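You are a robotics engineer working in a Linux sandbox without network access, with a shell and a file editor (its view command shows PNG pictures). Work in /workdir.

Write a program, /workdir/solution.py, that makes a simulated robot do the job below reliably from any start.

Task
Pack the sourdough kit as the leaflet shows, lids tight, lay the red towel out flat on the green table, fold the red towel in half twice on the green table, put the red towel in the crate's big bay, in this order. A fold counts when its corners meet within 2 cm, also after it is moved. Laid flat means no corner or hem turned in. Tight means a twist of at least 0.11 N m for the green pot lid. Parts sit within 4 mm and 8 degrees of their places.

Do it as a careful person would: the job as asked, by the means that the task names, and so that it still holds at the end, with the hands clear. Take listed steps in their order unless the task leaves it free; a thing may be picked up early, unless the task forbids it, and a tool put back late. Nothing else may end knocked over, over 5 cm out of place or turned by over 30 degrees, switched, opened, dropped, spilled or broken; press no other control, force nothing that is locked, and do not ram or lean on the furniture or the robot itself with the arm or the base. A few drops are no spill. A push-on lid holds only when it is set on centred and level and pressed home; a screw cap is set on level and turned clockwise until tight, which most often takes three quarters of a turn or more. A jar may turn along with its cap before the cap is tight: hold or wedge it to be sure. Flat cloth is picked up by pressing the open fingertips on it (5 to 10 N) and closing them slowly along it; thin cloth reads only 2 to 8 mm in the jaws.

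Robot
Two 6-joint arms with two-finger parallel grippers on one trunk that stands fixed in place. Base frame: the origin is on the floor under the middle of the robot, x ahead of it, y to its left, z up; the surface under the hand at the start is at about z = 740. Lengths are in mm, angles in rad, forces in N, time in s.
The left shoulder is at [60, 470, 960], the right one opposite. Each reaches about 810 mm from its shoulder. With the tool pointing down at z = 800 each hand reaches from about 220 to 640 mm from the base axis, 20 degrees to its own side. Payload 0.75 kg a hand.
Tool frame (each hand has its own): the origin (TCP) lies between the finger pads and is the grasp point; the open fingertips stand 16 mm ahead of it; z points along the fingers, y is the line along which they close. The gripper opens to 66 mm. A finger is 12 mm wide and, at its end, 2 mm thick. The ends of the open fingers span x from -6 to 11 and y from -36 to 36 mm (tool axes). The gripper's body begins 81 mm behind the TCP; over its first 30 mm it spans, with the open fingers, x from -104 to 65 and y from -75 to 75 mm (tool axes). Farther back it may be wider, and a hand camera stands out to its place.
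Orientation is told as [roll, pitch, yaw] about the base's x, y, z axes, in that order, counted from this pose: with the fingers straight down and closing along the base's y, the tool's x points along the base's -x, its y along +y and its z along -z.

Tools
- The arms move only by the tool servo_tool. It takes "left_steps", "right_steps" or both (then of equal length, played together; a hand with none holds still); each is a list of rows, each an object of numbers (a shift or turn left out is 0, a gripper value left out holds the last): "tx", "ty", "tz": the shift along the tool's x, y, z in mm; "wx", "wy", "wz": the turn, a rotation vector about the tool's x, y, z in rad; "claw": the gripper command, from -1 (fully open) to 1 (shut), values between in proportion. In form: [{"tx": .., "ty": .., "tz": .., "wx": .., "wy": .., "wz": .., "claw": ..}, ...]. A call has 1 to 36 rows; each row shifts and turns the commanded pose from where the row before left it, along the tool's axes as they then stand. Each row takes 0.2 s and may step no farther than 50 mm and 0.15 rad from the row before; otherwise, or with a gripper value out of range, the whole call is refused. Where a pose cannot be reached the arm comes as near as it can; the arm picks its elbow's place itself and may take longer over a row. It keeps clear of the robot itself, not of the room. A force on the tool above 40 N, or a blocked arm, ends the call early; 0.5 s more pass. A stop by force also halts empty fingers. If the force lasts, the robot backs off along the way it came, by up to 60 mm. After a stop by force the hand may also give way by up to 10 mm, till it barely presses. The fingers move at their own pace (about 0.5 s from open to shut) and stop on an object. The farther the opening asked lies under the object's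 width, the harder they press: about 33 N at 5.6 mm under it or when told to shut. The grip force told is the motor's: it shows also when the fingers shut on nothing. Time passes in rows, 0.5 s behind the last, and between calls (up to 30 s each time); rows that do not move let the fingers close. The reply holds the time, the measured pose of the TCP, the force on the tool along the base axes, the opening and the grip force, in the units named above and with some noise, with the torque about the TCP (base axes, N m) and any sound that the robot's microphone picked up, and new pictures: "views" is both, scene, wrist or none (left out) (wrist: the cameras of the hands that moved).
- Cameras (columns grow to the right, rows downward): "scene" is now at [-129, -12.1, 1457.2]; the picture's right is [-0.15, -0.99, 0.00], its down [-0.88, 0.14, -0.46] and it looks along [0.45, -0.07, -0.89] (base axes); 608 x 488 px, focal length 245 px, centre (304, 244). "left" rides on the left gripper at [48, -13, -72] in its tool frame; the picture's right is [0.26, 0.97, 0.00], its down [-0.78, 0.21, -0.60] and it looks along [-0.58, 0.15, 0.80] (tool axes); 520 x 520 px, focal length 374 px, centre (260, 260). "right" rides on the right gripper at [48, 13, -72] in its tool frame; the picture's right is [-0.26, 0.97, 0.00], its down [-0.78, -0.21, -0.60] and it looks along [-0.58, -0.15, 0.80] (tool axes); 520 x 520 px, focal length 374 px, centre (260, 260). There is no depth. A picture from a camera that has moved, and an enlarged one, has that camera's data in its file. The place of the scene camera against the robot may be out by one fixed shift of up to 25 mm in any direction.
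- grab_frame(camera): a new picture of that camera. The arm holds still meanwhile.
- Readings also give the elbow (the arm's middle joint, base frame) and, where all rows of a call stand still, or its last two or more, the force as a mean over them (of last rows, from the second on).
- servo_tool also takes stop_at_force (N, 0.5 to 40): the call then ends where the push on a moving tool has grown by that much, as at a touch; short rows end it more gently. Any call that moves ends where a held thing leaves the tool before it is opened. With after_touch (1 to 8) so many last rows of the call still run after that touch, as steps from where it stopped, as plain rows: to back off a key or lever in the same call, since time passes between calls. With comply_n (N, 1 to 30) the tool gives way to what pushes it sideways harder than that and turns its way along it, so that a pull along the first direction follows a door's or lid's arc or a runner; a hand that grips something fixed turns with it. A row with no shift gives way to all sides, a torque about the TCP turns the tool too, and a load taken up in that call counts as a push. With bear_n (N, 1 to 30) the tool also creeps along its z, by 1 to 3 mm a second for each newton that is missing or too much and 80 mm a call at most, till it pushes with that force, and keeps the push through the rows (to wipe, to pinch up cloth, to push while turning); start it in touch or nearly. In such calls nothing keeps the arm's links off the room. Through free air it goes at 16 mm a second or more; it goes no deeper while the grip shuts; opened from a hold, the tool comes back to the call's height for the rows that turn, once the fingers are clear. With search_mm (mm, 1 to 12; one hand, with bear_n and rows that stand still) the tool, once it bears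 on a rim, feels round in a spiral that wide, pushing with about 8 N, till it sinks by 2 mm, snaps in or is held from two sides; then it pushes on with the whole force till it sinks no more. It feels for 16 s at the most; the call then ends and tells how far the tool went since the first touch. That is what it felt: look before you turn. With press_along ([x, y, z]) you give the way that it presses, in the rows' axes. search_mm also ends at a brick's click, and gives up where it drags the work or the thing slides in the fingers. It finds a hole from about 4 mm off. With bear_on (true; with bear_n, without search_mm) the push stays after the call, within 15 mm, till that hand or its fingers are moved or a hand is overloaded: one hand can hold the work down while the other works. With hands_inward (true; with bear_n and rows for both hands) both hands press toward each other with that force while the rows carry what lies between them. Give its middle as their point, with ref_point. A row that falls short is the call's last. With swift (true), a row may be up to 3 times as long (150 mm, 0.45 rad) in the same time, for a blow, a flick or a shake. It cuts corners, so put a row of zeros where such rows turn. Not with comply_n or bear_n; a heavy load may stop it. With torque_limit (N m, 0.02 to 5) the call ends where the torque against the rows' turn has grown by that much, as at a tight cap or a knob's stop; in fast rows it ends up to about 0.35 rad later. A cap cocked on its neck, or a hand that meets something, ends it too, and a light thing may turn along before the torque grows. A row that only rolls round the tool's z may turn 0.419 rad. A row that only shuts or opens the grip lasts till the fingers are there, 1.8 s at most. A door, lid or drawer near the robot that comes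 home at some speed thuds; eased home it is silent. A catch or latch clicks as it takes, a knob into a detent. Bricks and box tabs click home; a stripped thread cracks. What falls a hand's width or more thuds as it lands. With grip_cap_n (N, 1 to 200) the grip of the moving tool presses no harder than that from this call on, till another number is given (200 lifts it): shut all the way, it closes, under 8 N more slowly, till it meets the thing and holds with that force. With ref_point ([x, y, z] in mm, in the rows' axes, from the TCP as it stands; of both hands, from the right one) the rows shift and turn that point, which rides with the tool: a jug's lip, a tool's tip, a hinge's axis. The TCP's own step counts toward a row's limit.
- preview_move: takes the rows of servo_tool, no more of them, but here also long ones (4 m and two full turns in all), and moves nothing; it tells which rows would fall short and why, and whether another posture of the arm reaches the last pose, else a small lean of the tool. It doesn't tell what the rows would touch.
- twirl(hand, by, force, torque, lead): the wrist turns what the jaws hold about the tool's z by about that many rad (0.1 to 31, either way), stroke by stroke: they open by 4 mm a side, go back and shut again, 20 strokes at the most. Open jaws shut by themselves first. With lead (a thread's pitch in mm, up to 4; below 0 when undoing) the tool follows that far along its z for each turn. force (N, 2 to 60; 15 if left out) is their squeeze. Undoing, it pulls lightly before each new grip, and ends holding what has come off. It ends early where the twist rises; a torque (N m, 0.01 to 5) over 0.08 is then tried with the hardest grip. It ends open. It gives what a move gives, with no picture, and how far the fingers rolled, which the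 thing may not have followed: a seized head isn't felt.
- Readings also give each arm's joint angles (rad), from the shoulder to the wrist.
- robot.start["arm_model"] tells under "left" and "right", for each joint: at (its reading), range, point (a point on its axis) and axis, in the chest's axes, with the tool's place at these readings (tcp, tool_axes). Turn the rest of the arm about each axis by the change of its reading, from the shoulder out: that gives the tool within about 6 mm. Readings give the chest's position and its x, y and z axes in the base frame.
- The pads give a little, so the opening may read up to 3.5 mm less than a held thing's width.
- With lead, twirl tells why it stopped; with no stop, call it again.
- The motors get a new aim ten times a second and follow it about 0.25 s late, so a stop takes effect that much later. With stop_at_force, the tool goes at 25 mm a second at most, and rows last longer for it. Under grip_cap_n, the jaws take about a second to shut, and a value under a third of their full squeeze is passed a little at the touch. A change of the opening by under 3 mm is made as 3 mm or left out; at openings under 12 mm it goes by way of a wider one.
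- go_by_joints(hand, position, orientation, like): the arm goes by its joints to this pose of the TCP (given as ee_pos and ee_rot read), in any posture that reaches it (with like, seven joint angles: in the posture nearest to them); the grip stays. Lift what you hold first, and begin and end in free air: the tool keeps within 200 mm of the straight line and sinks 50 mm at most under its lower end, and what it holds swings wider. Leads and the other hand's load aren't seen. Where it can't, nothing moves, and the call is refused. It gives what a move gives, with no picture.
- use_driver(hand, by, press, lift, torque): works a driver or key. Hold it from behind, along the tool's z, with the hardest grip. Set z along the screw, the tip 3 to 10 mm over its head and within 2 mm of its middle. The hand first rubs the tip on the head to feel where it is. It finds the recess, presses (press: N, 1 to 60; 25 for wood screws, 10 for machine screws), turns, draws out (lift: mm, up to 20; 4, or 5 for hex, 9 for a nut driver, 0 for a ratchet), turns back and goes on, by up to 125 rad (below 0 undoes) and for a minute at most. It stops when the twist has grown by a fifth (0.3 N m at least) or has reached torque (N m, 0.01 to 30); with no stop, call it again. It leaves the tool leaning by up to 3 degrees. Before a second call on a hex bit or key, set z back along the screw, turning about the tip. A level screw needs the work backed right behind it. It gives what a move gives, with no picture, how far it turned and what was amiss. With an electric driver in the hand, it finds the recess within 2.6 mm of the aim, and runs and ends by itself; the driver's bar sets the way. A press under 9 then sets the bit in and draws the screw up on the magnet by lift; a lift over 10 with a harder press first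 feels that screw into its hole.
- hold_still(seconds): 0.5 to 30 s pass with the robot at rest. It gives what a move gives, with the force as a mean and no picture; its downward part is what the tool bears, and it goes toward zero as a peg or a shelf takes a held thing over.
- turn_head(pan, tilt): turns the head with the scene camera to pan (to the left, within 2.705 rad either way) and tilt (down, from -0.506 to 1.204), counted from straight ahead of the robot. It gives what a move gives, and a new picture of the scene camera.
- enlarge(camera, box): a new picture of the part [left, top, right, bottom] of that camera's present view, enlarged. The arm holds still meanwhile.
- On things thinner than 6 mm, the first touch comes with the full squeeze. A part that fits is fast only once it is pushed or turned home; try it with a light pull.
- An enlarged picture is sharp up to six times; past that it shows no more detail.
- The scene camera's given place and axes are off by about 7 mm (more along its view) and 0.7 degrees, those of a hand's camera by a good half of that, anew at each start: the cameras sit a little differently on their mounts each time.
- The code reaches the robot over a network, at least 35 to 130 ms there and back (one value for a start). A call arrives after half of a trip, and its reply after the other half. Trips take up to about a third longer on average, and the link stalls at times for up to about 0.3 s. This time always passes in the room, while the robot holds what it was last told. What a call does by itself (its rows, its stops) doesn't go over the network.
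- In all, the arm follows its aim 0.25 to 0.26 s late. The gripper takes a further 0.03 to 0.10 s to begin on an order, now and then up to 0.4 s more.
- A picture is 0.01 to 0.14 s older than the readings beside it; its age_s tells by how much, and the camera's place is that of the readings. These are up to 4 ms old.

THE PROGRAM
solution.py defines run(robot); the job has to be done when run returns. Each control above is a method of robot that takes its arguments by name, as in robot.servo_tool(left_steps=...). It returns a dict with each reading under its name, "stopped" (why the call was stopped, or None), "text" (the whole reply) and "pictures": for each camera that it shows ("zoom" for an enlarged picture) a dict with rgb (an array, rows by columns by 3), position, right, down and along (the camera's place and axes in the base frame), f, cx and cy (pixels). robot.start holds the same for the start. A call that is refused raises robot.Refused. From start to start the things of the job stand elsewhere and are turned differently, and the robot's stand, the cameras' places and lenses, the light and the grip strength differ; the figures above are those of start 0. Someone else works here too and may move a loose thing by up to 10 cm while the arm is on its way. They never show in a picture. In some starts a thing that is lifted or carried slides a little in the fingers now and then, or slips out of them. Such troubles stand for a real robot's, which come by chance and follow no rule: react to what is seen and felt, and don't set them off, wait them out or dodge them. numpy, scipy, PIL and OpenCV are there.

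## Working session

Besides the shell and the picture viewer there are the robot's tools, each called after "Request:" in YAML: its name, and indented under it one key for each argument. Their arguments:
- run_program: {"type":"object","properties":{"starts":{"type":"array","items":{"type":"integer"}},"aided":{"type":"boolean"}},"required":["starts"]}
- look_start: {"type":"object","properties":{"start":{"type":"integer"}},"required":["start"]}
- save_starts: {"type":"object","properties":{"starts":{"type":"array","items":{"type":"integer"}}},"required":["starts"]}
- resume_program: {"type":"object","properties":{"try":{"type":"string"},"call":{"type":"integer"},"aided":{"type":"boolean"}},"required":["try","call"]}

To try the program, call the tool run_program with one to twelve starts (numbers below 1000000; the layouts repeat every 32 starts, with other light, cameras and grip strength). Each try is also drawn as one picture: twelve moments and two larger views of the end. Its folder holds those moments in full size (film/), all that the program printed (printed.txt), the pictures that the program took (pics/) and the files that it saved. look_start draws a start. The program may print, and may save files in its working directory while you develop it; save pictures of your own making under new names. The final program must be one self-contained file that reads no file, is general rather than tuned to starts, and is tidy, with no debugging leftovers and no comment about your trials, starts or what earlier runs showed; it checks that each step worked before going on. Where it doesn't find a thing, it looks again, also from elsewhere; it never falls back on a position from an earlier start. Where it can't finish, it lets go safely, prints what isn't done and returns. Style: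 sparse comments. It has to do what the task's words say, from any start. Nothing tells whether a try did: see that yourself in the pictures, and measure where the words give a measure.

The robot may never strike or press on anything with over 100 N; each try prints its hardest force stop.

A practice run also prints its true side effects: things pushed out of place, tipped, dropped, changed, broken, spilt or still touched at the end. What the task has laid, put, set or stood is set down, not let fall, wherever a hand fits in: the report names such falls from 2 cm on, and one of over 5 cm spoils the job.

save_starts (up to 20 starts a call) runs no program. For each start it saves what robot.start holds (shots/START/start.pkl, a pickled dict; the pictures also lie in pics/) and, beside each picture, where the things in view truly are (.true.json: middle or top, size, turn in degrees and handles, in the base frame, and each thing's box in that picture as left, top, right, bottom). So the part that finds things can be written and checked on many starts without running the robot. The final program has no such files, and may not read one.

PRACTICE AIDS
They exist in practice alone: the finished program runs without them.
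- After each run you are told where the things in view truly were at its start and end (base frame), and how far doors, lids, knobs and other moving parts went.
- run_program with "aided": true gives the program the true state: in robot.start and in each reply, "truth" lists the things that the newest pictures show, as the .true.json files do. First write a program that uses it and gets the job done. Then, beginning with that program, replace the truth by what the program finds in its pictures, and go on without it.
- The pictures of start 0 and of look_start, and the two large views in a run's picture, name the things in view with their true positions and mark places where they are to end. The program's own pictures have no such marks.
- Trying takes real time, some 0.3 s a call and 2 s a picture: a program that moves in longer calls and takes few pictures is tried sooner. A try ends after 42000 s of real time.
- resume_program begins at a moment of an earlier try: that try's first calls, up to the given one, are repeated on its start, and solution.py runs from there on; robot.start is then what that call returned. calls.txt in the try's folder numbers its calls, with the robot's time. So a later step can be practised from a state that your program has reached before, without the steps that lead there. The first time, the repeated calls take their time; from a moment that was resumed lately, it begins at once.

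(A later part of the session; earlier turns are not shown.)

```bash
cd /workdir && ls -la . src dev runs && wc -l src/*.py && cat src/10_geom.py src/30_kin.py src/40_rig.py
```

```text
.:
total 120
drwxr-xr-x  9 agent agent  4096 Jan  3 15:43 .
drwxr-xr-x 22 root  root   4096 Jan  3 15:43 ..
-rw-r--r--  1 agent agent   535 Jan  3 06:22 build.py
-rw-r--r--  1 agent agent  1622 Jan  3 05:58 camerr.py
drwxr-xr-x  2 agent agent  4096 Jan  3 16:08 dev
-rw-r--r--  1 agent agent  1021 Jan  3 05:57 lay.py
-rw-r--r--  1 agent agent   764 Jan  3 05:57 mont.py
drwxr-xr-x  2 agent agent  4096 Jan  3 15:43 pics
drwxr-xr-x 29 agent agent  4096 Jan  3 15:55 runs
drwxr-xr-x 34 agent agent  4096 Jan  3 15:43 shots
-rw-r--r--  1 agent agent 65513 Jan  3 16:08 solution.py
drwxr-xr-x  2 agent agent  4096 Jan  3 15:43 src
drwxr-xr-x  3 agent agent  4096 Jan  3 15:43 start0
drwxr-xr-x  2 agent agent  4096 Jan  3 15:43 v

dev:
total 3188
drwxr-xr-x 2 agent agent    4096 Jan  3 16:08 .
drwxr-xr-x 9 agent agent    4096 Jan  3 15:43 ..
-rw-r--r-- 1 agent agent    1782 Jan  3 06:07 an1.py
-rw-r--r-- 1 agent agent    1906 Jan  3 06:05 base0.py
-rw-r--r-- 1 agent agent 1250720 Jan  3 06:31 cal_1.pkl
-rw-r--r-- 1 agent agent 1163044 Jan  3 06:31 cal_11.pkl
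-rw-r--r-- 1 agent agent    1064 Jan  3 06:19 col0.py
-rw-r--r-- 1 agent agent    1063 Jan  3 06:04 crate0.py
-rw-r--r-- 1 agent agent    3969 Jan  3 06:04 crate1.py
-rw-r--r-- 1 agent agent    3228 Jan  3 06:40 dbg.py
-rw-r--r-- 1 agent agent  356913 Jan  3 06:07 err0.pkl
-rw-r--r-- 1 agent agent  368861 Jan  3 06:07 err5.pkl
-rw-r--r-- 1 agent agent     827 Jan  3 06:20 fin0.py
-rw-r--r-- 1 agent agent     891 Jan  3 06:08 geo0.py
-rw-r--r-- 1 agent agent    1725 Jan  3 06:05 kin0.py
-rw-r--r-- 1 agent agent     930 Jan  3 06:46 lib.py
-rw-r--r-- 1 agent agent    1472 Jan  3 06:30 t1.py
-rw-r--r-- 1 agent agent     914 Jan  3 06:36 t10.py
-rw-r--r-- 1 agent agent     467 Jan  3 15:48 t11.py
-rw-r--r-- 1 agent agent    2338 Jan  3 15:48 t12.py
-rw-r--r-- 1 agent agent    1100 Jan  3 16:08 t13.py
-rw-r--r-- 1 agent agent    2620 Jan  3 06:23 t2.py
-rw-r--r-- 1 agent agent    2024 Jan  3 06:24 t3.py
-rw-r--r-- 1 agent agent    2408 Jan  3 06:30 t4.py
-rw-r--r-- 1 agent agent     539 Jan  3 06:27 t5.py
-rw-r--r-- 1 agent agent    1210 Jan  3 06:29 t6.py
-rw-r--r-- 1 agent agent     855 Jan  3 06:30 t7.py
-rw-r--r-- 1 agent agent     657 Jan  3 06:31 t8.py
-rw-r--r-- 1 agent agent    1182 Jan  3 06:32 t9.py
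-rw-r--r-- 1 agent agent    1010 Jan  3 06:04 vis0.py
-rw-r--r-- 1 agent agent     603 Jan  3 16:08 x1.py
-rw-r--r-- 1 agent agent    1386 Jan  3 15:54 x2.py

runs:
total 116
drwxr-xr-x 29 agent agent 4096 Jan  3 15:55 .
drwxr-xr-x  9 agent agent 4096 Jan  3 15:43 ..
drwxr-xr-x  2 agent agent 4096 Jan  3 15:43 003_start15
drwxr-xr-x  2 agent agent 4096 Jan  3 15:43 004_start0
drwxr-xr-x  2 agent agent 4096 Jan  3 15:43 005_start0
drwxr-xr-x  2 agent agent 4096 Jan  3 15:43 005_start14
drwxr-xr-x  2 agent agent 4096 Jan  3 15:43 005_start5
drwxr-xr-x  2 agent agent 4096 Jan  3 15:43 006_start1
drwxr-xr-x  2 agent agent 4096 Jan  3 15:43 006_start11
drwxr-xr-x  2 agent agent 4096 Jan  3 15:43 006_start15
drwxr-xr-x  2 agent agent 4096 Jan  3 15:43 006_start23
drwxr-xr-x  2 agent agent 4096 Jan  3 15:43 006_start24
drwxr-xr-x  2 agent agent 4096 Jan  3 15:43 006_start3
drwxr-xr-x  2 agent agent 4096 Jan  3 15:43 006_start5
drwxr-xr-x  2 agent agent 4096 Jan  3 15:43 006_start8
drwxr-xr-x  2 agent agent 4096 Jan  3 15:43 007_start14
drwxr-xr-x  2 agent agent 4096 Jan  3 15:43 007_start17
drwxr-xr-x  2 agent agent 4096 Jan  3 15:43 008_start12
drwxr-xr-x  2 agent agent 4096 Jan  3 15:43 008_start2
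drwxr-xr-x  2 agent agent 4096 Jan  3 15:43 008_start3
drwxr-xr-x  2 agent agent 4096 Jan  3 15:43 008_start6
drwxr-xr-x  2 agent agent 4096 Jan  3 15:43 009_start2
drwxr-xr-x  2 agent agent 4096 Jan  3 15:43 010_start12
drwxr-xr-x  2 agent agent 4096 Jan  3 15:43 010_start2
drwxr-xr-x  2 agent agent 4096 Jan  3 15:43 010_start6
drwxr-xr-x  4 agent agent 4096 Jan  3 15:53 011_start2
drwxr-xr-x  4 agent agent 4096 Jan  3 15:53 011_start6
drwxr-xr-x  4 agent agent 4096 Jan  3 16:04 012_start2
drwxr-xr-x  4 agent agent 4096 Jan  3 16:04 012_start6

src:
total 76
drwxr-xr-x 2 agent agent  4096 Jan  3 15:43 .
drwxr-xr-x 9 agent agent  4096 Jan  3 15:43 ..
-rw-r--r-- 1 agent agent  1885 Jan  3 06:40 10_geom.py
-rw-r--r-- 1 agent agent 16256 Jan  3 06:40 20_view.py
-rw-r--r-- 1 agent agent  1500 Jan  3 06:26 30_kin.py
-rw-r--r-- 1 agent agent 11212 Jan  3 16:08 40_rig.py
-rw-r--r-- 1 agent agent 11965 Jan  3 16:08 50_scene.py
-rw-r--r-- 1 agent agent  2735 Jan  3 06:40 55_plan.py
-rw-r--r-- 1 agent agent 16113 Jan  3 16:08 60_kit.py
   85 src/10_geom.py
  349 src/20_view.py
   40 src/30_kin.py
  244 src/40_rig.py
  230 src/50_scene.py
   55 src/55_plan.py
  327 src/60_kit.py
 1330 total
"""Packs the sourdough kit, lays out and folds the red towel and puts it in the crate's bay."""
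import cv2
import numpy as np
from scipy import ndimage
from scipy.spatial.transform import Rotation

TABLE = 740.0
DEG = np.pi / 180
X, Y, Z = np.eye(3)
norm = np.linalg.norm


class Trouble(Exception):
    """A step did not work."""


# ---------------------------------------------------------------- geometry

def spin(vector):
    return cv2.Rodrigues(np.asarray(vector, float))[0]


def pose(p=(0, 0, 0), R=np.eye(3)):
    T = np.eye(4)
    T[:3, :3], T[:3, 3] = R, p
    return T


def standing(xy, yaw=0.0, z=TABLE):
    return pose([xy[0], xy[1], z], spin(yaw * Z))


def inverse(T):
    return pose(-T[:3, :3].T @ T[:3, 3], T[:3, :3].T)


def carry(T, points):
    return np.asarray(points, float) @ T[:3, :3].T + T[:3, 3]


def shifted(T, by):
    return pose(T[:3, 3] + by, T[:3, :3])


def nudged(T, twist):
    return pose(T[:3, 3] + twist[:3], spin(twist[3:]) @ T[:3, :3])


def gap(A, B):
    return np.r_[B[:3, 3] - A[:3, 3], Rotation.from_matrix(B[:3, :3] @ A[:3, :3].T).as_rotvec()]


def unit(v):
    v = np.asarray(v, float)
    return v / (norm(v, axis=-1, keepdims=True) + 1e-12)


def wrap(angle):
    return (angle + np.pi) % (2 * np.pi) - np.pi


def bearing(v):
    return np.arctan2(v[1], v[0])


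def heading(angle):
    return np.array([np.cos(angle), np.sin(angle), 0.0])


def tilt(T):
    return np.arccos(np.clip(T[2, 2], -1, 1))


def upright(T, p):
    return standing(p, bearing(T[:3, 0]), p[2])


def spread(*sigmas):
    """Covariance of a twist from three deviations in mm and three in degrees."""
    return np.diag((np.array(sigmas, float) * [1, 1, 1, DEG, DEG, DEG] + 1e-5) ** 2)


def downward(yaw, lean=0.0):
    """Tool axes with the fingers pointing down, leaning toward the bearing yaw."""
    return spin(yaw * Z) @ spin((np.pi - lean) * Y)
# ---------------------------------------------------------------- arm geometry

UPPER = np.array([59.4, 0, 300.0])
LINKS = (0 * Z, UPPER, 300 * Z, 0 * Z, 199.7 * Z, 0 * Z)
AXES = (Z, Y, Y, Z, Y, Z)
REACH = 597.0


def forward(shoulder, q):
    """The tool pose and its Jacobian."""
    p, R, joints = shoulder, np.eye(3), []
    for axis, link, angle in zip(AXES, LINKS, q):
        joints.append((p, R @ axis))
        R = R @ spin(axis * angle)
        p = p + R @ link
    return pose(p, R), np.array([np.r_[np.cross(axis, p - at), axis] for at, axis in joints]).T


def wrist(T):
    return carry(T, -LINKS[4])


def backward(shoulder, T):
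    w = wrist(T) - shoulder
    a, b = norm(UPPER), norm(LINKS[2])
    d = min(norm(w), a + b - 0.01)
    rise = np.arccos((a * a + d * d - b * b) / (2 * a * d))
    bend = np.arccos((d * d - a * a - b * b) / (2 * a * b))
    crook = np.arctan2(UPPER[0], UPPER[2])
    q = [bearing(w), np.arctan2(norm(w[:2]), w[2]) - rise - crook, bend + crook]
    R = (spin(q[0] * Z) @ spin((q[1] + q[2]) * Y)).T @ T[:3, :3]
    return np.array(q + [bearing(R[:, 2]), np.arccos(np.clip(R[2, 2], -1, 1)), np.arctan2(R[2, 1], -R[2, 0])])


def weight_moments(q):
    """Roughly what each joint bears of the arm's weight, in N m."""
    T, J = forward(0 * Z, q)
    hand = J[2] + np.cross(J[3:].T, -110 * T[:3, 2])[:, 2]
    upper, fore = (spin(q[1] * Y) @ UPPER)[0], 300 * np.sin(q[1] + q[2])
    return (-7 * hand + [0, 12 * upper + 4 * fore, 4 * fore, 0, 0, 0]) / 1000
# ---------------------------------------------------------------- the robot

OPEN = 66.0
TIP = np.array([3.4, 0, 15.7])
FIXED = spread(0, 0, 0, 0, 0, 0)
STIFFNESS = np.array([80, 80, 80, 40, 40, 40]) * 1000.0
ROW_KEYS = ('tx', 'ty', 'tz', 'wx', 'wy', 'wz')


class Arm:
    """One arm. Poses are true ones: the errors of its readings are learnt from its camera."""

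    def __init__(self, rig, side):
        self.rig, self.side = rig, side
        self.shoulder = np.array(rig.reply['arm_model'][side]['point'][1]) + np.round(rig.reply['chest position'])
        self.sign = np.sign(self.shoulder[1])
        self.errors = np.zeros(18)  # joint zeros, twist of the base, twist of the tool
        self.doubt = np.diag(np.r_[(DEG * np.array([1, .3, .4, 2.5, 2, 2.5])) ** 2,
                                   np.diag(spread(15, 15, 2, .15, .15, .1)), np.diag(spread(.8, .7, .5, .25, .3, .1))])
        self.mount = inverse(self.reading) @ camera_pose(rig.reply['pictures'][side])
        self.mount_doubt = None
        self.slack = np.zeros(6)
        self.command = pose(self.compensated(self.angles)[:3, 3], downward(0))
        self.bias = np.zeros(6)
        self.aim = self.load = self.hold = None

    @property
    def reading(self):
        R = Rotation.from_euler('xyz', self.rig.reply[self.side + '_ee_rot']).as_matrix()
        return pose(self.rig.reply[self.side + '_ee_pos'], R @ downward(0))

    @property
    def angles(self):
        return backward(self.shoulder, self.reading)

    @property
    def width(self):
        return self.rig.reply[self.side + '_grip_width']

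    @property
    def tool(self):
        return self.true(self.angles, self.errors)

    def frames(self, errors):
        return nudged(pose(self.shoulder), errors[6:12]), nudged(pose(), errors[12:])

    def true(self, q, errors):
        base, tool = self.frames(errors)
        return base @ forward(0 * Z, q + errors[:6])[0] @ tool

    def joints(self, T):
        base, tool = self.frames(self.errors)
        return backward(0 * Z, inverse(base) @ T @ inverse(tool)) - self.errors[:6]

    def reaches(self, T, spare=0.0):
        w = wrist(T) - self.shoulder - self.errors[6:9]
        if norm(w) > REACH - spare or norm(w[:2]) < 175 + spare:
            return False
        q = self.joints(T)
        return 0.3 < q[4] < 2.1 and abs(q[5]) < 2.85

    def radial(self, point):
        return bearing(point[:2] - self.shoulder[:2])

    def compensated(self, q):
        """The command under which the joints come to rest at q, given their sag and friction."""
        load = weight_moments(q)
        friction = np.array([4.0, 3.6 + 1.15 * abs(load[1]), 7.0, 2.2, 1.8, 5.0])
        return forward(self.shoulder, q + (friction * self.slack - 2.9 * load) / 1000)[0]

    def path(self, goal, speed=210.0, start=None):
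        start = self.tool if start is None else start
        qa, qb = self.joints(start), self.joints(goal)
        a, b = start[:3, 3], goal[:3, 3]
        halfway = self.true((qa + qb) / 2, self.errors)
        turn = norm(gap(start, halfway)[3:]) + norm(gap(halfway, goal)[3:])
        count = int(np.ceil(max(norm(b - a) / (0.2 * speed), turn / 0.11, np.abs(qb - qa).max() / 0.2, 1e-3)))
        strides = np.ones(count) if count < 2 else np.r_[0.5, np.ones(count - 1), 0.6, 0.2]
        return [pose(a + s * (b - a), self.true(qa + s * (qb - qa), self.errors)[:3, :3])
                for s in np.cumsum(strides) / strides.sum()]

    def row(self, command):
        step = gap(pose(), inverse(self.command) @ command)
        step /= max(1, norm(step[:3]) / 49.5, norm(step[3:]) / 0.149)
        self.command = self.command @ nudged(pose(), step)
        return dict(zip(ROW_KEYS, map(float, step)))

    def rows(self, path):
        rows, last = [], self.angles
        for T in path:
            q = self.joints(T)
            self.slack = np.clip(self.slack + (q - last) / 0.004, -1, 1)
            rows.append(self.row(nudged(self.compensated(q), self.bias)))
            last = q
        return rows

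    def resync(self):
        self.command, self.bias = self.reading, np.zeros(6)

    def go(self, *goals, speed=210.0, **options):
        path = []
        for goal in goals:
            path += self.path(goal, speed, path[-1] if path else None)
        return self.rig.follow({self: path}, **options)

    def miss(self, goal, point=TIP):
        return carry(self.tool, point) - carry(goal, point)

    def nudge(self, by, point=TIP):
        """A small shift of a point of the tool. The wrist, whose joints stick least, makes most of it."""
        centre = wrist(self.command)
        lever = carry(self.command, point) - centre
        turn = 0.7 * np.cross(lever, by * (1, 1, 0)) / (lever @ lever)
        command = pose(centre + by - np.cross(turn, lever), spin(turn) @ self.command[:3, :3]) @ pose(LINKS[4])
        self.act([self.row(command)])

    def lower(self, goal, point=TIP, stride=3.0, push=6.0, gate=None):
        """Sinks to the goal in short steered steps, or till the command is ahead by push; returns the height left.

        Down to the height gate it sinks slowly unless it is well centred."""
        lag, miss = 0.0, self.miss(goal, point)
        for _ in range(40):
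            if miss[2] < 0.7 or lag > push:
                break
            down = min(stride, miss[2] + 0.5)
            if gate is not None and gate + 1 < miss[2] < gate + 7 and norm(miss[:2]) > 1.0:
                down = 1.2
            self.nudge(np.r_[-0.6 * np.clip(miss[:2], -4, 4), -down], point)
            height, miss = miss[2], self.miss(goal, point)
            lag = max(0.85 * lag + down - (height - miss[2]), 0)
            log('     lower', miss, '%.1f' % lag)  #DBG
        return miss[2]

    def press(self, force, start):
        """Commands the joints past the pose start so that they push straight down."""
        q = self.joints(start)
        yielding = -force * forward(0 * Z, q)[1][2] / STIFFNESS
        return self.rig.follow({self: self.path(self.true(q + yielding, self.errors), 80, self.aim)}, touching=True)

    def grip(self, opening, steps=1, **options):
        claws = 1 - 2 * np.linspace(self.width, opening, steps + 1)[1:] / OPEN
        return self.act([{'claw': float(np.clip(claw, -1, 1))} for claw in claws], **options)

    def check_load(self):
        if self.load and self.width < max(self.load.width - 12, 0.8):
            part, self.load = self.load, None
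            raise Trouble(f'the {part.name} slipped out of the fingers')

    def act(self, rows, **options):
        reply = self.rig.call('servo_tool', **{self.side + '_steps': rows}, **options)
        if 'bear_n' in options or reply['stopped']:
            self.resync()
        return reply

    def picture(self):
        """What the hand's camera sees, placed in the tool frame, with the fingers masked out."""
        shot = self.rig.call('grab_frame', camera=self.side)['pictures'][self.side]
        view = View(shot['rgb'], self.mount, shot['f'], (shot['cx'], shot['cy']))
        fingers = Fingers(self.width)
        if self.mount_doubt is None:
            view.T = view.T @ pose([*match(view, [('grey', trace(view, fingers))], 45)[1] * -95 / view.f, 0])
            found, _ = align(view, {fingers: FIXED}, (), spread(5, 4, 5, .3, .3, .3), (14, 10, 6, 4, 2), self.mount)
            if found[fingers] > 0.45:
                self.mount, self.mount_doubt = view.T, spread(1, 1, 1, .3, .3, .3)
        elif self.load is None and self.width > 55:
            self.mount_doubt = align(view, {fingers: FIXED}, (), self.mount_doubt, (3, 2))[1]
            self.mount = view.T
        view.T = self.mount
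        fingers.mask(view)
        return view

    def camera_model(self):
        """The camera's pose, and how it changes with the errors."""
        q = self.angles
        T = self.true(q, self.errors) @ self.mount
        return T, np.array([gap(T, self.true(q, self.errors + 1e-5 * e) @ self.mount) for e in np.eye(18)]).T * 1e5


class Rig:
    """The robot: both arms and the scene camera."""

    def __init__(self, robot):
        self.robot, self.reply = robot, robot.start
        self.left, self.right = Arm(self, 'left'), Arm(self, 'right')
        self.arms = self.left, self.right
        self.head, self.sounds = None, ''

    def call(self, name, **arguments):
        reply = getattr(self.robot, name)(**arguments)
        record(name, arguments, reply)  #DBG
        self.sounds += str(reply.get('heard', ''))
        if 'left_ee_pos' in reply:
            self.reply = reply
        return reply

    def follow(self, paths, rest=0, touching=False, **options):
        """Plays the paths together; tells whether they ran to their end."""
        count = max(map(len, paths.values())) + rest
        for arm, path in paths.items():
            arm.aim = path[-1]
        rows = {arm: arm.rows(path + path[-1:] * (count - len(path))) for arm, path in paths.items()}
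        for first in range(0, count, 36):
            reply = self.call('servo_tool', **{arm.side + '_steps': rows[arm][first:first + 36] for arm in paths},
                              **options)
            if reply['stopped'] or any('out of reach' in key for key in reply):
                for arm in paths:
                    arm.resync()
                return False
        if not touching:
            for arm in paths:
                arm.bias = gap(arm.compensated(arm.angles), arm.command)
        return True

    def go(self, goals, speed=210.0, **options):
        return self.follow({arm: arm.path(goal, speed) for arm, goal in goals.items()}, **options)

    def park(self, arms=None):
        paths = {}
        for arm in arms or self.arms:
            goal = pose([290, arm.sign * 620, 1000], downward(0))
            if norm(gap(arm.tool, goal)[:3]) > 40:
                raised = shifted(arm.tool, max(900 - arm.tool[2, 3], 0) * Z)
                paths[arm] = arm.path(raised) + arm.path(goal, start=raised)
        if paths:
            self.follow(paths)

    def face(self, pan, tilt):
        self.call('turn_head', pan=pan, tilt=tilt)
        self.call('hold_still', seconds=0.5)
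        shot = self.call('grab_frame', camera='scene')['pictures']['scene']
        self.head = View(shot['rgb'], camera_pose(shot), shot['f'], (shot['cx'], shot['cy']))

    def overview(self, points, f):
        """An enlarged scene picture of focal length f, tiled so as to cover the points."""
        size = self.head.size
        pixels = np.clip(self.head.project(points), 0, size)
        tile = size * self.head.f / f
        counts = np.minimum(np.ceil(np.ptp(pixels, axis=0) / tile - 0.02), size // tile).astype(int)
        corner = np.clip((pixels.min(0) + pixels.max(0) - counts * tile) / 2, 0, size - counts * tile)
        shots = [[self.call('enlarge', camera='scene', box=np.r_[corner + tile * (i, j), corner + tile * (i + 1, j + 1)]
                            .tolist())['pictures']['zoom'] for i in range(counts[0])] for j in range(counts[1])]
        first = shots[0][0]
        return View(np.vstack([np.hstack([shot['rgb'] for shot in row]) for row in shots]),
                    self.head.T, first['f'], (first['cx'], first['cy']))
```

```bash
cd /workdir && cat src/55_plan.py src/60_kit.py
```

```text
# ---------------------------------------------------------------- keeping clear

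BODY = np.array([[x, y, -81.0] for x in np.linspace(-104, 65, 13) for y in np.linspace(-75, 75, 11)]
                + [[65, y, z] for z in np.linspace(-72, -150, 6) for y in np.linspace(-45, 45, 7)])


def hand_points(opening):
    fingers = [[x, side * (opening / 2 + y), TIP[2] - d] for d in range(0, 97, 8) for side in (-1, 1)
               for x in np.linspace(-3 - .353 * d, 10 + .196 * d, 3 + d // 30) for y in (.095 * d, 2 + .445 * d)]
    return np.vstack([fingers, BODY])


class Relief:
    """How high things stand on the table, widened by margins of 0 to 4 cells."""

    def __init__(self, scene, *without):
        heights = TABLE + np.maximum(scene.towel, scene.leaflet)
        for thing in scene.known:
            if thing not in without:
                for corners in thing.corners():
                    corners = carry(thing.T, corners)
                    heights = np.maximum(heights, footprint(corners) * np.float32(corners[:, 2].max()))
        self.maps = np.array([cv2.dilate(heights, disk(margin)) for margin in range(5)])

    def depths(self, points):
        """How deep the points reach into the relief, for each margin."""
        i, j = cells(points).T
        return (self.maps[:, i, j] - points[:, 2]).max(1)

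    def best_pose(self, arm, place, hold, opening, turns=24):
        """The cost and the tool pose of the best way to have a thing, held so, at that place."""
        points, best = hand_points(opening), (np.inf, None)
        for turn in range(turns):
            T = place @ pose(R=spin(2 * np.pi * turn / turns * Z)) @ inverse(hold)
            if arm.reaches(T, 6) and arm.reaches(shifted(T, 90 * Z)):
                depths = self.depths(carry(T, points))
                q = arm.joints(T)
                cost = np.clip(depths[1:], 0, 12) @ (1.5, .8, .4, .2) + 2 * abs(q[3]) + 2 * q[5] ** 2
                if depths[0] < 0 and cost < best[0]:
                    best = cost, T
        return best

    def travel(self, arm, goal, rest=2):
        """Up, across over everything and down to the goal."""
        points = hand_points(arm.width)
        if arm.load:
            points = np.vstack([points] + [carry(arm.hold, corners) for corners in arm.load.corners()])
        for _ in range(3):
            start = arm.tool
            top = max(T[2, 3] + self.depths(carry(T, points))[-1] for T in [start] + arm.path(goal, 60)) + 15
            arm.go(*[shifted(T, (top - T[2, 3]) * Z) for T in (start, goal) if T[2, 3] < top], goal, rest=rest)
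            arm.check_load()
            if norm(arm.miss(goal)) < 12:
                return
        raise Trouble(f'the {arm.side} arm is held up')
# ---------------------------------------------------------------- packing the kit

PAD = np.array([2.6, 0, 11.7])
HALF_TURN = pose(R=spin(np.pi * Z))
CRATE_CORNERS = np.array([[-126, -195, 0], [126, -195, 0], [126, 195, 0], [-126, 195, 0.0]])
LEANS = np.array([0, 10, 20, 27, 34, 40, 46]) * DEG


def holding(part, lean):
    """The pose of a round part in the tool frame when it is held at that lean."""
    height = 7 + 2 * np.sin(lean) if part.height < 20 else max(part.height - 20, 27.5)
    R = downward(0, lean)
    return inverse(pose(height * Z - R @ PAD, R))


def holding_blade(lean):
    R = downward(0, lean)
    return inverse(pose([-28, 0, 46] - R @ PAD, R))


class Packer:
    def __init__(self, rig, scene):
        self.rig, self.scene = rig, scene

    def seat(self, part):
        return self.scene.crate.T @ part.seat

    def transfer(self, relief, arm, part, source, target):
        """The cost and the hold of the arm's best way to take the part from one place to the other."""
        best = np.inf, None
        for lean in LEANS[:1] if part in self.scene.lids and target[2, 3] > TABLE + 1 else LEANS:
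            hold, cost = holding(part, lean), 40 * lean
            for place, opening in ((target, part.width + 8), (source, part.width + 20)):
                if cost < best[0]:
                    cost += relief.best_pose(arm, place, hold, min(opening, OPEN))[0]
            best = min(best, (cost, hold), key=lambda option: option[0])
        return best

    def free_spots(self, relief, room):
        """Free places on the table, those first that both arms reach best."""
        free = (relief.maps[0] < TABLE + 1) & self.scene.on_table(GRID, 10)
        space = ndimage.distance_transform_edt(free)[::4, ::4] * CELL
        spots, space = GRID[::4, ::4][space > room], space[space > room]
        beyond = [np.maximum(norm((spots - arm.shoulder)[:, :2], axis=1) - 570, 0) for arm in self.rig.arms]
        spots = spots[np.argsort(beyond[0] + 1.6 * beyond[1] - 2 * np.minimum(space, room + 25))]
        while len(spots):
            yield standing(spots[0])
            spots = spots[norm(spots - spots[0], axis=1) > 30]

    def next_hop(self, part):
        """The arm, the hold and the place (None for its seat) of the part's next move."""
        relief, right = Relief(self.scene, part), self.rig.right
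        cost, hold = self.transfer(relief, right, part, part.T, self.seat(part))
        options = [(cost, right, hold, None)]
        for spot, _ in zip(self.free_spots(relief, part.radius + 14), range(40)):
            if len(options) > 8 or cost < 35:
                break
            onward = self.transfer(relief, right, part, spot, self.seat(part))[0]
            for arm in self.rig.arms:
                first, hold = self.transfer(relief, arm, part, part.T, spot)
                if hold is not None and norm(spot[:3, 3] - part.foot) > 30:
                    options.append((25 + first + min(onward, 200), arm, hold, spot))
        cost, arm, hold, spot = min(options, key=lambda option: option[0])
        if hold is None:
            raise Trouble(f'no hand can take the {part.name}')
        log('hop', part.name, part.foot, arm.side, 'lean %.0f' % (180 - tilt(hold) / DEG), 'to', spot if spot is None else spot[:3, 3], 'cost %.0f' % cost)  #DBG
        return arm, hold, spot

    def take(self, arm, part, hold):
        is_blade = part is self.scene.scraper
        opening = min(part.width + 22, OPEN)
        for _ in range(3):
            before = part.T
            T = Relief(self.scene, part).best_pose(arm, part.T, hold, opening, 2 if is_blade else 24)[1]
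            if T is None:
                raise Trouble(f'the {part.name} cannot be reached')
            rise = part.foot[2] + part.height + 14 - carry(T, TIP)[2]
            arm.grip(opening)
            Relief(self.scene).travel(arm, shifted(T, rise * Z))
            if self.scene.sight(arm, part)[part] < 0.2:
                raise Trouble(f'the {part.name} is no longer where it was')
            T = part.T @ inverse(before) @ T if is_blade else shifted(T, part.foot - before[:3, 3])
            if norm(part.foot - before[:3, 3]) < 7:
                break
        else:
            raise Trouble(f'the {part.name} keeps moving')
        truth(part)  #DBG
        arm.go(shifted(T, (rise - 6) * Z), shifted(T, 14 * Z), speed=70)
        if arm.lower(T, stride=5, push=8) > 5:
            raise Trouble(f'the fingers do not pass the {part.name}')
        log('taking', part.name, arm.miss(T))  #DBG
        self.clasp(arm, part)
        arm.go(shifted(T, 18 * Z), speed=50)

    def clasp(self, arm, part):
        hold = inverse(arm.tool) @ part.T
        arm.grip(part.width + 9)
        arm.grip(0, 3)
        log('took', part.name, arm.width)  #DBG
        truth(part)  #DBG
        if not max(part.width - 6, 1) < arm.width < part.width + 3:
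            raise Trouble(f'the fingers missed the {part.name}')
        if part is self.scene.scraper:
            across = hold[:3, 1]
            hold = pose(R=spin(np.cross(across, np.sign(across[1]) * Y))) @ hold
        hold[1, 3] = 0
        arm.load, arm.hold = part, hold

    def release(self, arm, away=40 * Z):
        if arm.load:
            arm.load.T = arm.tool @ arm.hold
        arm.load = None
        arm.grip(min(arm.width + 11, OPEN), 2)
        arm.go(shifted(arm.tool, away), speed=120)

    def put_down(self, arm, spot):
        part = arm.load
        relief = Relief(self.scene, part)
        T = relief.best_pose(arm, spot, arm.hold, part.width + 8)[1]
        if T is None:
            raise Trouble(f'no room to set the {part.name} down')
        relief.travel(arm, shifted(T, 14 * Z))
        self.scene.sight(arm)
        T = upright(T @ arm.hold, spot[:3, 3]) @ inverse(arm.hold)
        arm.go(shifted(T, 7 * Z), speed=50)
        arm.lower(shifted(T, -2 * Z), arm.hold[:3, 3], stride=4, push=4)
        log('put', part.name, arm.miss(T))  #DBG
        self.release(arm)
        truth(part)  #DBG
        part.T = standing(part.foot)

    def aim_at_seat(self, arm, T):
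        """Looks at the crate and at the held part; returns the tool pose near T that seats the part."""
        part, crate = arm.load, self.scene.crate
        before = crate.T
        if self.scene.sight(arm, crate)[crate] < 0.4:
            raise Trouble('the crate is no longer where it was')
        truth(part)  #DBG
        truth(crate)  #DBG
        return upright(crate.T @ inverse(before) @ T @ arm.hold, self.seat(part)[:3, 3]) @ inverse(arm.hold)

    def insert(self, arm):
        """Lowers the held pot, brush or lid into its seat."""
        part = arm.load
        relief = Relief(self.scene, part)
        T = relief.best_pose(arm, self.seat(part), arm.hold, part.width + 8)[1]
        if T is None:
            raise Trouble(f'the seat of the {part.name} cannot be reached')
        depth = 11 if part in self.scene.lids else Crate.DECK - Crate.FLOOR
        relief.travel(arm, shifted(T, (depth + 24) * Z))
        for attempt in range(7):
            T = self.aim_at_seat(arm, T)
            goal = shifted(T, 1.1 * (attempt > 1) * heading(2.5 * attempt) - 2.5 * Z)
            arm.go(shifted(goal, (depth + 16) * Z), speed=50)
            left = arm.lower(goal, arm.hold[:3, 3], gate=depth + 2.5) - 2.5
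            log('inserted', part.name, attempt, '%.1f' % left)  #DBG
            seated(self, part)  #DBG
            if left < depth - 5:
                return
            arm.go(shifted(T, (depth + 24) * Z), speed=60, rest=2)
            arm.check_load()
        raise Trouble(f'the {part.name} does not go into its seat')

    def press_lid(self, arm):
        part, start = arm.load, arm.tool
        self.rig.sounds, arm.aim = '', start
        for force in (8, 14, 20, 26, 32):
            arm.press(force, start)
            q = arm.angles
            log('  press', force, arm.miss(start), self.rig.reply['right_ft_force'], 'dq', 1000 * (backward(arm.shoulder, arm.command) - q), 'tau', forward(0 * Z, q)[1][:3].T @ self.rig.reply['right_ft_force'] / 1000)  #DBG
            if 'snap' in self.rig.sounds:
                break
        seated(self, part)  #DBG
        arm.press(0, arm.tool)

    def screw_lid(self, arm):
        part = arm.load
        for stroke in range(3):
            start = arm.tool
            arm.aim = start
            arm.press(15, start)
            while arm.angles[5] < 2.6:
                r = arm.act([{'wz': 0.14}] * 3)
                arm.command = arm.command @ pose(R=spin(0.42 * Z))
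                t = DBG['truth']  #DBG
                log('  turn %.2f' % arm.angles[5], arm.miss(start, PAD), r['right_ft_force'], r['right_ft_torque'][2], '%.0f' % (1000 * (backward(arm.shoulder, arm.command) - arm.angles)[5]), [(t[n]['yaw'], t[n]['foot_top_z'][0], t[n]['tilt']) for n in ('green pot lid', 'starter pot') if n in t])  #DBG
                if abs(r['right_ft_torque'][2]) > 0.45:
                    break
            arm.resync()
            arm.go(arm.tool)
            if arm.angles[5] < 2.6:
                break
            arm.grip(OPEN)
            q = arm.joints(arm.tool)
            q[5] = -2.6
            T = arm.true(q, arm.errors)
            T = shifted(T, self.seat(part)[:3, 3] + 8 * Z - carry(T, PAD))
            arm.go(shifted(arm.tool, 25 * Z), shifted(T, 25 * Z), shifted(T, 12 * Z))
            arm.lower(T, stride=4)
            arm.grip(0, 3)

    def pack_scraper(self):
        """The left hand takes the scraper by one end and passes it to the right, which slots it in."""
        scene, left, right = self.scene, self.rig.left, self.rig.right
        part = scene.scraper
        self.take(left, part, holding_blade(40 * DEG))
        hold = holding_blade(45 * DEG)
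        relief = Relief(scene, part)
        place = pose([390, 0, relief.maps[4][tuple(cells(GRID[:1, 0] * 0 + (390, 0, 0))[0])] + 25], spin(-np.pi / 2 * Z))
        place[2, 3] = max(place[2, 3], TABLE + 80)
        relief.travel(left, place @ inverse(left.hold) if left.hold[0, 0] < 0 else place @ HALF_TURN @ inverse(left.hold))
        scene.check_blade(left)
        T = min((part.T @ turn @ inverse(hold) for turn in (pose(), HALF_TURN)), key=lambda T: -T[1, 2])
        right.grip(34)
        relief.travel(right, T @ pose(-70 * Z))
        right.go(T @ pose(-25 * Z), speed=70)
        right.go(T, speed=40, rest=1)
        log('handover', right.miss(T))  #DBG
        part.T = left.tool @ left.hold
        self.clasp(right, part)
        self.release(left, -70 * left.tool[:3, 2])
        scene.check_blade(right)
        self.rig.park([left])
        self.slot_in(right)

    def slot_in(self, arm):
        """Sets the scraper into the slot at a slant, the corner under the fingers first."""
        part, depth = arm.load, Crate.DECK - Crate.FLOOR
        relief = Relief(self.scene, part)
        T = relief.best_pose(arm, self.seat(part), arm.hold, 16, 2)[1]
        if T is None:
            raise Trouble('the slot cannot be reached')
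        relief.travel(arm, shifted(T, (depth + 30) * Z))
        for attempt in range(9):
            T = self.aim_at_seat(arm, T)
            self.scene.check_blade(arm)
            seat = self.seat(part)
            T = (seat if seat[:3, 0] @ (T @ arm.hold)[:3, 0] > 0 else seat @ HALF_TURN) @ inverse(arm.hold)
            ahead = unit(T[:3, 2] * (1, 1, 0))
            across = np.cross(ahead, Z)
            corner = seat[:3, 3] - 40 * ahead
            point = carry(inverse(T), corner)
            slanted = pose(corner, spin(9 * DEG * across) @ T[:3, :3]) @ pose(-point)
            goal = shifted(slanted, 3 * ahead + (0, 0, 1, -1, 0, 1.8, -1.8, .5, -.5)[attempt] * across + (depth - 5) * Z)
            arm.go(shifted(goal, 20 * Z), speed=50)
            left = arm.lower(goal, point, gate=5)
            log('corner', attempt, '%.1f' % left)  #DBG
            seated(self, part)  #DBG
            if left < 2:
                left = arm.lower(shifted(slanted, -ahead + 1.5 * Z), point)
                log('slanted', '%.1f' % left)  #DBG
                seated(self, part)  #DBG
                if left < 3:
                    arm.go(shifted(T, 2 * Z), speed=20, touching=True)
                    seated(self, part)  #DBG
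                    return
            arm.go(shifted(arm.tool, 20 * Z), shifted(T, (depth + 30) * Z), speed=60, rest=2)
            arm.check_load()
        raise Trouble('the scraper does not go into its slot')

    def shortfall(self, C):
        """How far the seats of a crate at C lie beyond the right arm's easy reach."""
        arm = self.rig.right
        holes = norm((carry(C, [(x, y, 0) for x, y, _ in Crate.HOLES]) - arm.shoulder)[:, :2], axis=1)
        slot = C @ shifted(self.scene.scraper.seat, 25 * Z)
        ways = [slot @ turn @ inverse(holding_blade(lean * DEG)) for turn in (pose(), HALF_TURN) for lean in (45, 56)]
        reached = np.reshape([arm.reaches(T, 15) for T in ways], (2, 2)).all(1).any()
        return max(holes.max() - 575, 290 - holes.min(), 0) + 100 * (not reached and self.scene.scraper not in self.scene.packed)

    def draw_crate(self):
        """Pulls the crate by a wall till its seats are within reach."""
        scene, arm, crate = self.scene, self.rig.right, self.scene.crate
        relief = Relief(scene, crate, *scene.packed)
        rim = np.vstack([line(low, high, Z, 8)[:, 0] for low, high in zip(CRATE_CORNERS, np.roll(CRATE_CORNERS, 1, 0))])
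        walls = ([(x, 192.5, np.pi / 2) for x in range(-90, 91, 30)]
                 + [(x, y, 0) for x in (-123.5, 123.5) for y in range(-40, 161, 25)])
        options = []
        for x, y, yaw in walls:
            way = unit(crate.T[:3, :3] @ (x, y + 20, 0))
            grasp = crate.T @ pose((x, y, 26), spin((yaw + np.pi / 2) * Z)) @ pose(R=downward(0)) @ pose(-PAD)
            for T in (grasp, grasp @ pose(PAD) @ HALF_TURN @ pose(-PAD)):
                for distance in range(15, 260, 15):
                    C = shifted(crate.T, distance * way)
                    if not (arm.reaches(T, 5) and arm.reaches(shifted(T, distance * way), 5)
                            and scene.on_table(carry(C, rim), -15).all() and relief.depths(carry(C, rim) + Z)[1] < 0):
                        break
                    options.append((distance + 6 * self.shortfall(shifted(C, -10 * way)) + 5 * abs(arm.joints(T)[5]), T, distance * way))
        if not options:
            raise Trouble('the crate cannot be drawn nearer')
        cost, T, by = min(options, key=lambda option: option[0])
        log('draw', '%.0f' % cost, T[:3, 3], by, self.shortfall(crate.T), self.shortfall(shifted(crate.T, by)))  #DBG
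        before = crate.T
        arm.grip(34)
        Relief(scene).travel(arm, shifted(T, 40 * Z))
        if scene.sight(arm, crate)[crate] < 0.3:
            raise Trouble('the crate is no longer where it was')
        T = crate.T @ inverse(before) @ T
        arm.go(shifted(T, 12 * Z), speed=70)
        if arm.lower(T, stride=5, push=8) > 6:
            raise Trouble('the fingers do not pass the wall of the crate')
        arm.grip(0, 3)
        arm.go(shifted(T, by + 10 * unit(by)), speed=50, touching=True)
        log('drawn', arm.miss(shifted(T, by)), arm.width, self.rig.reply['right_ft_force'])  #DBG
        arm.go(arm.tool, touching=True)
        arm.grip(20)
        self.release(arm)

    def advance(self, part):
        if part is self.scene.scraper:
            self.pack_scraper()
        else:
            while True:
                arm, hold, spot = self.next_hop(part)
                self.rig.park([other for other in self.rig.arms if other is not arm])
                self.take(arm, part, hold)
                if spot is None:
                    break
                self.put_down(arm, spot)
            self.insert(arm)
            if part is self.scene.lids[0]:
                self.screw_lid(arm)
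            elif part in self.scene.lids:
                self.press_lid(arm)
        self.release(self.rig.right)
        seated(self, part)  #DBG
        self.scene.packed.append(part)
        self.scene.follow_crate()
```

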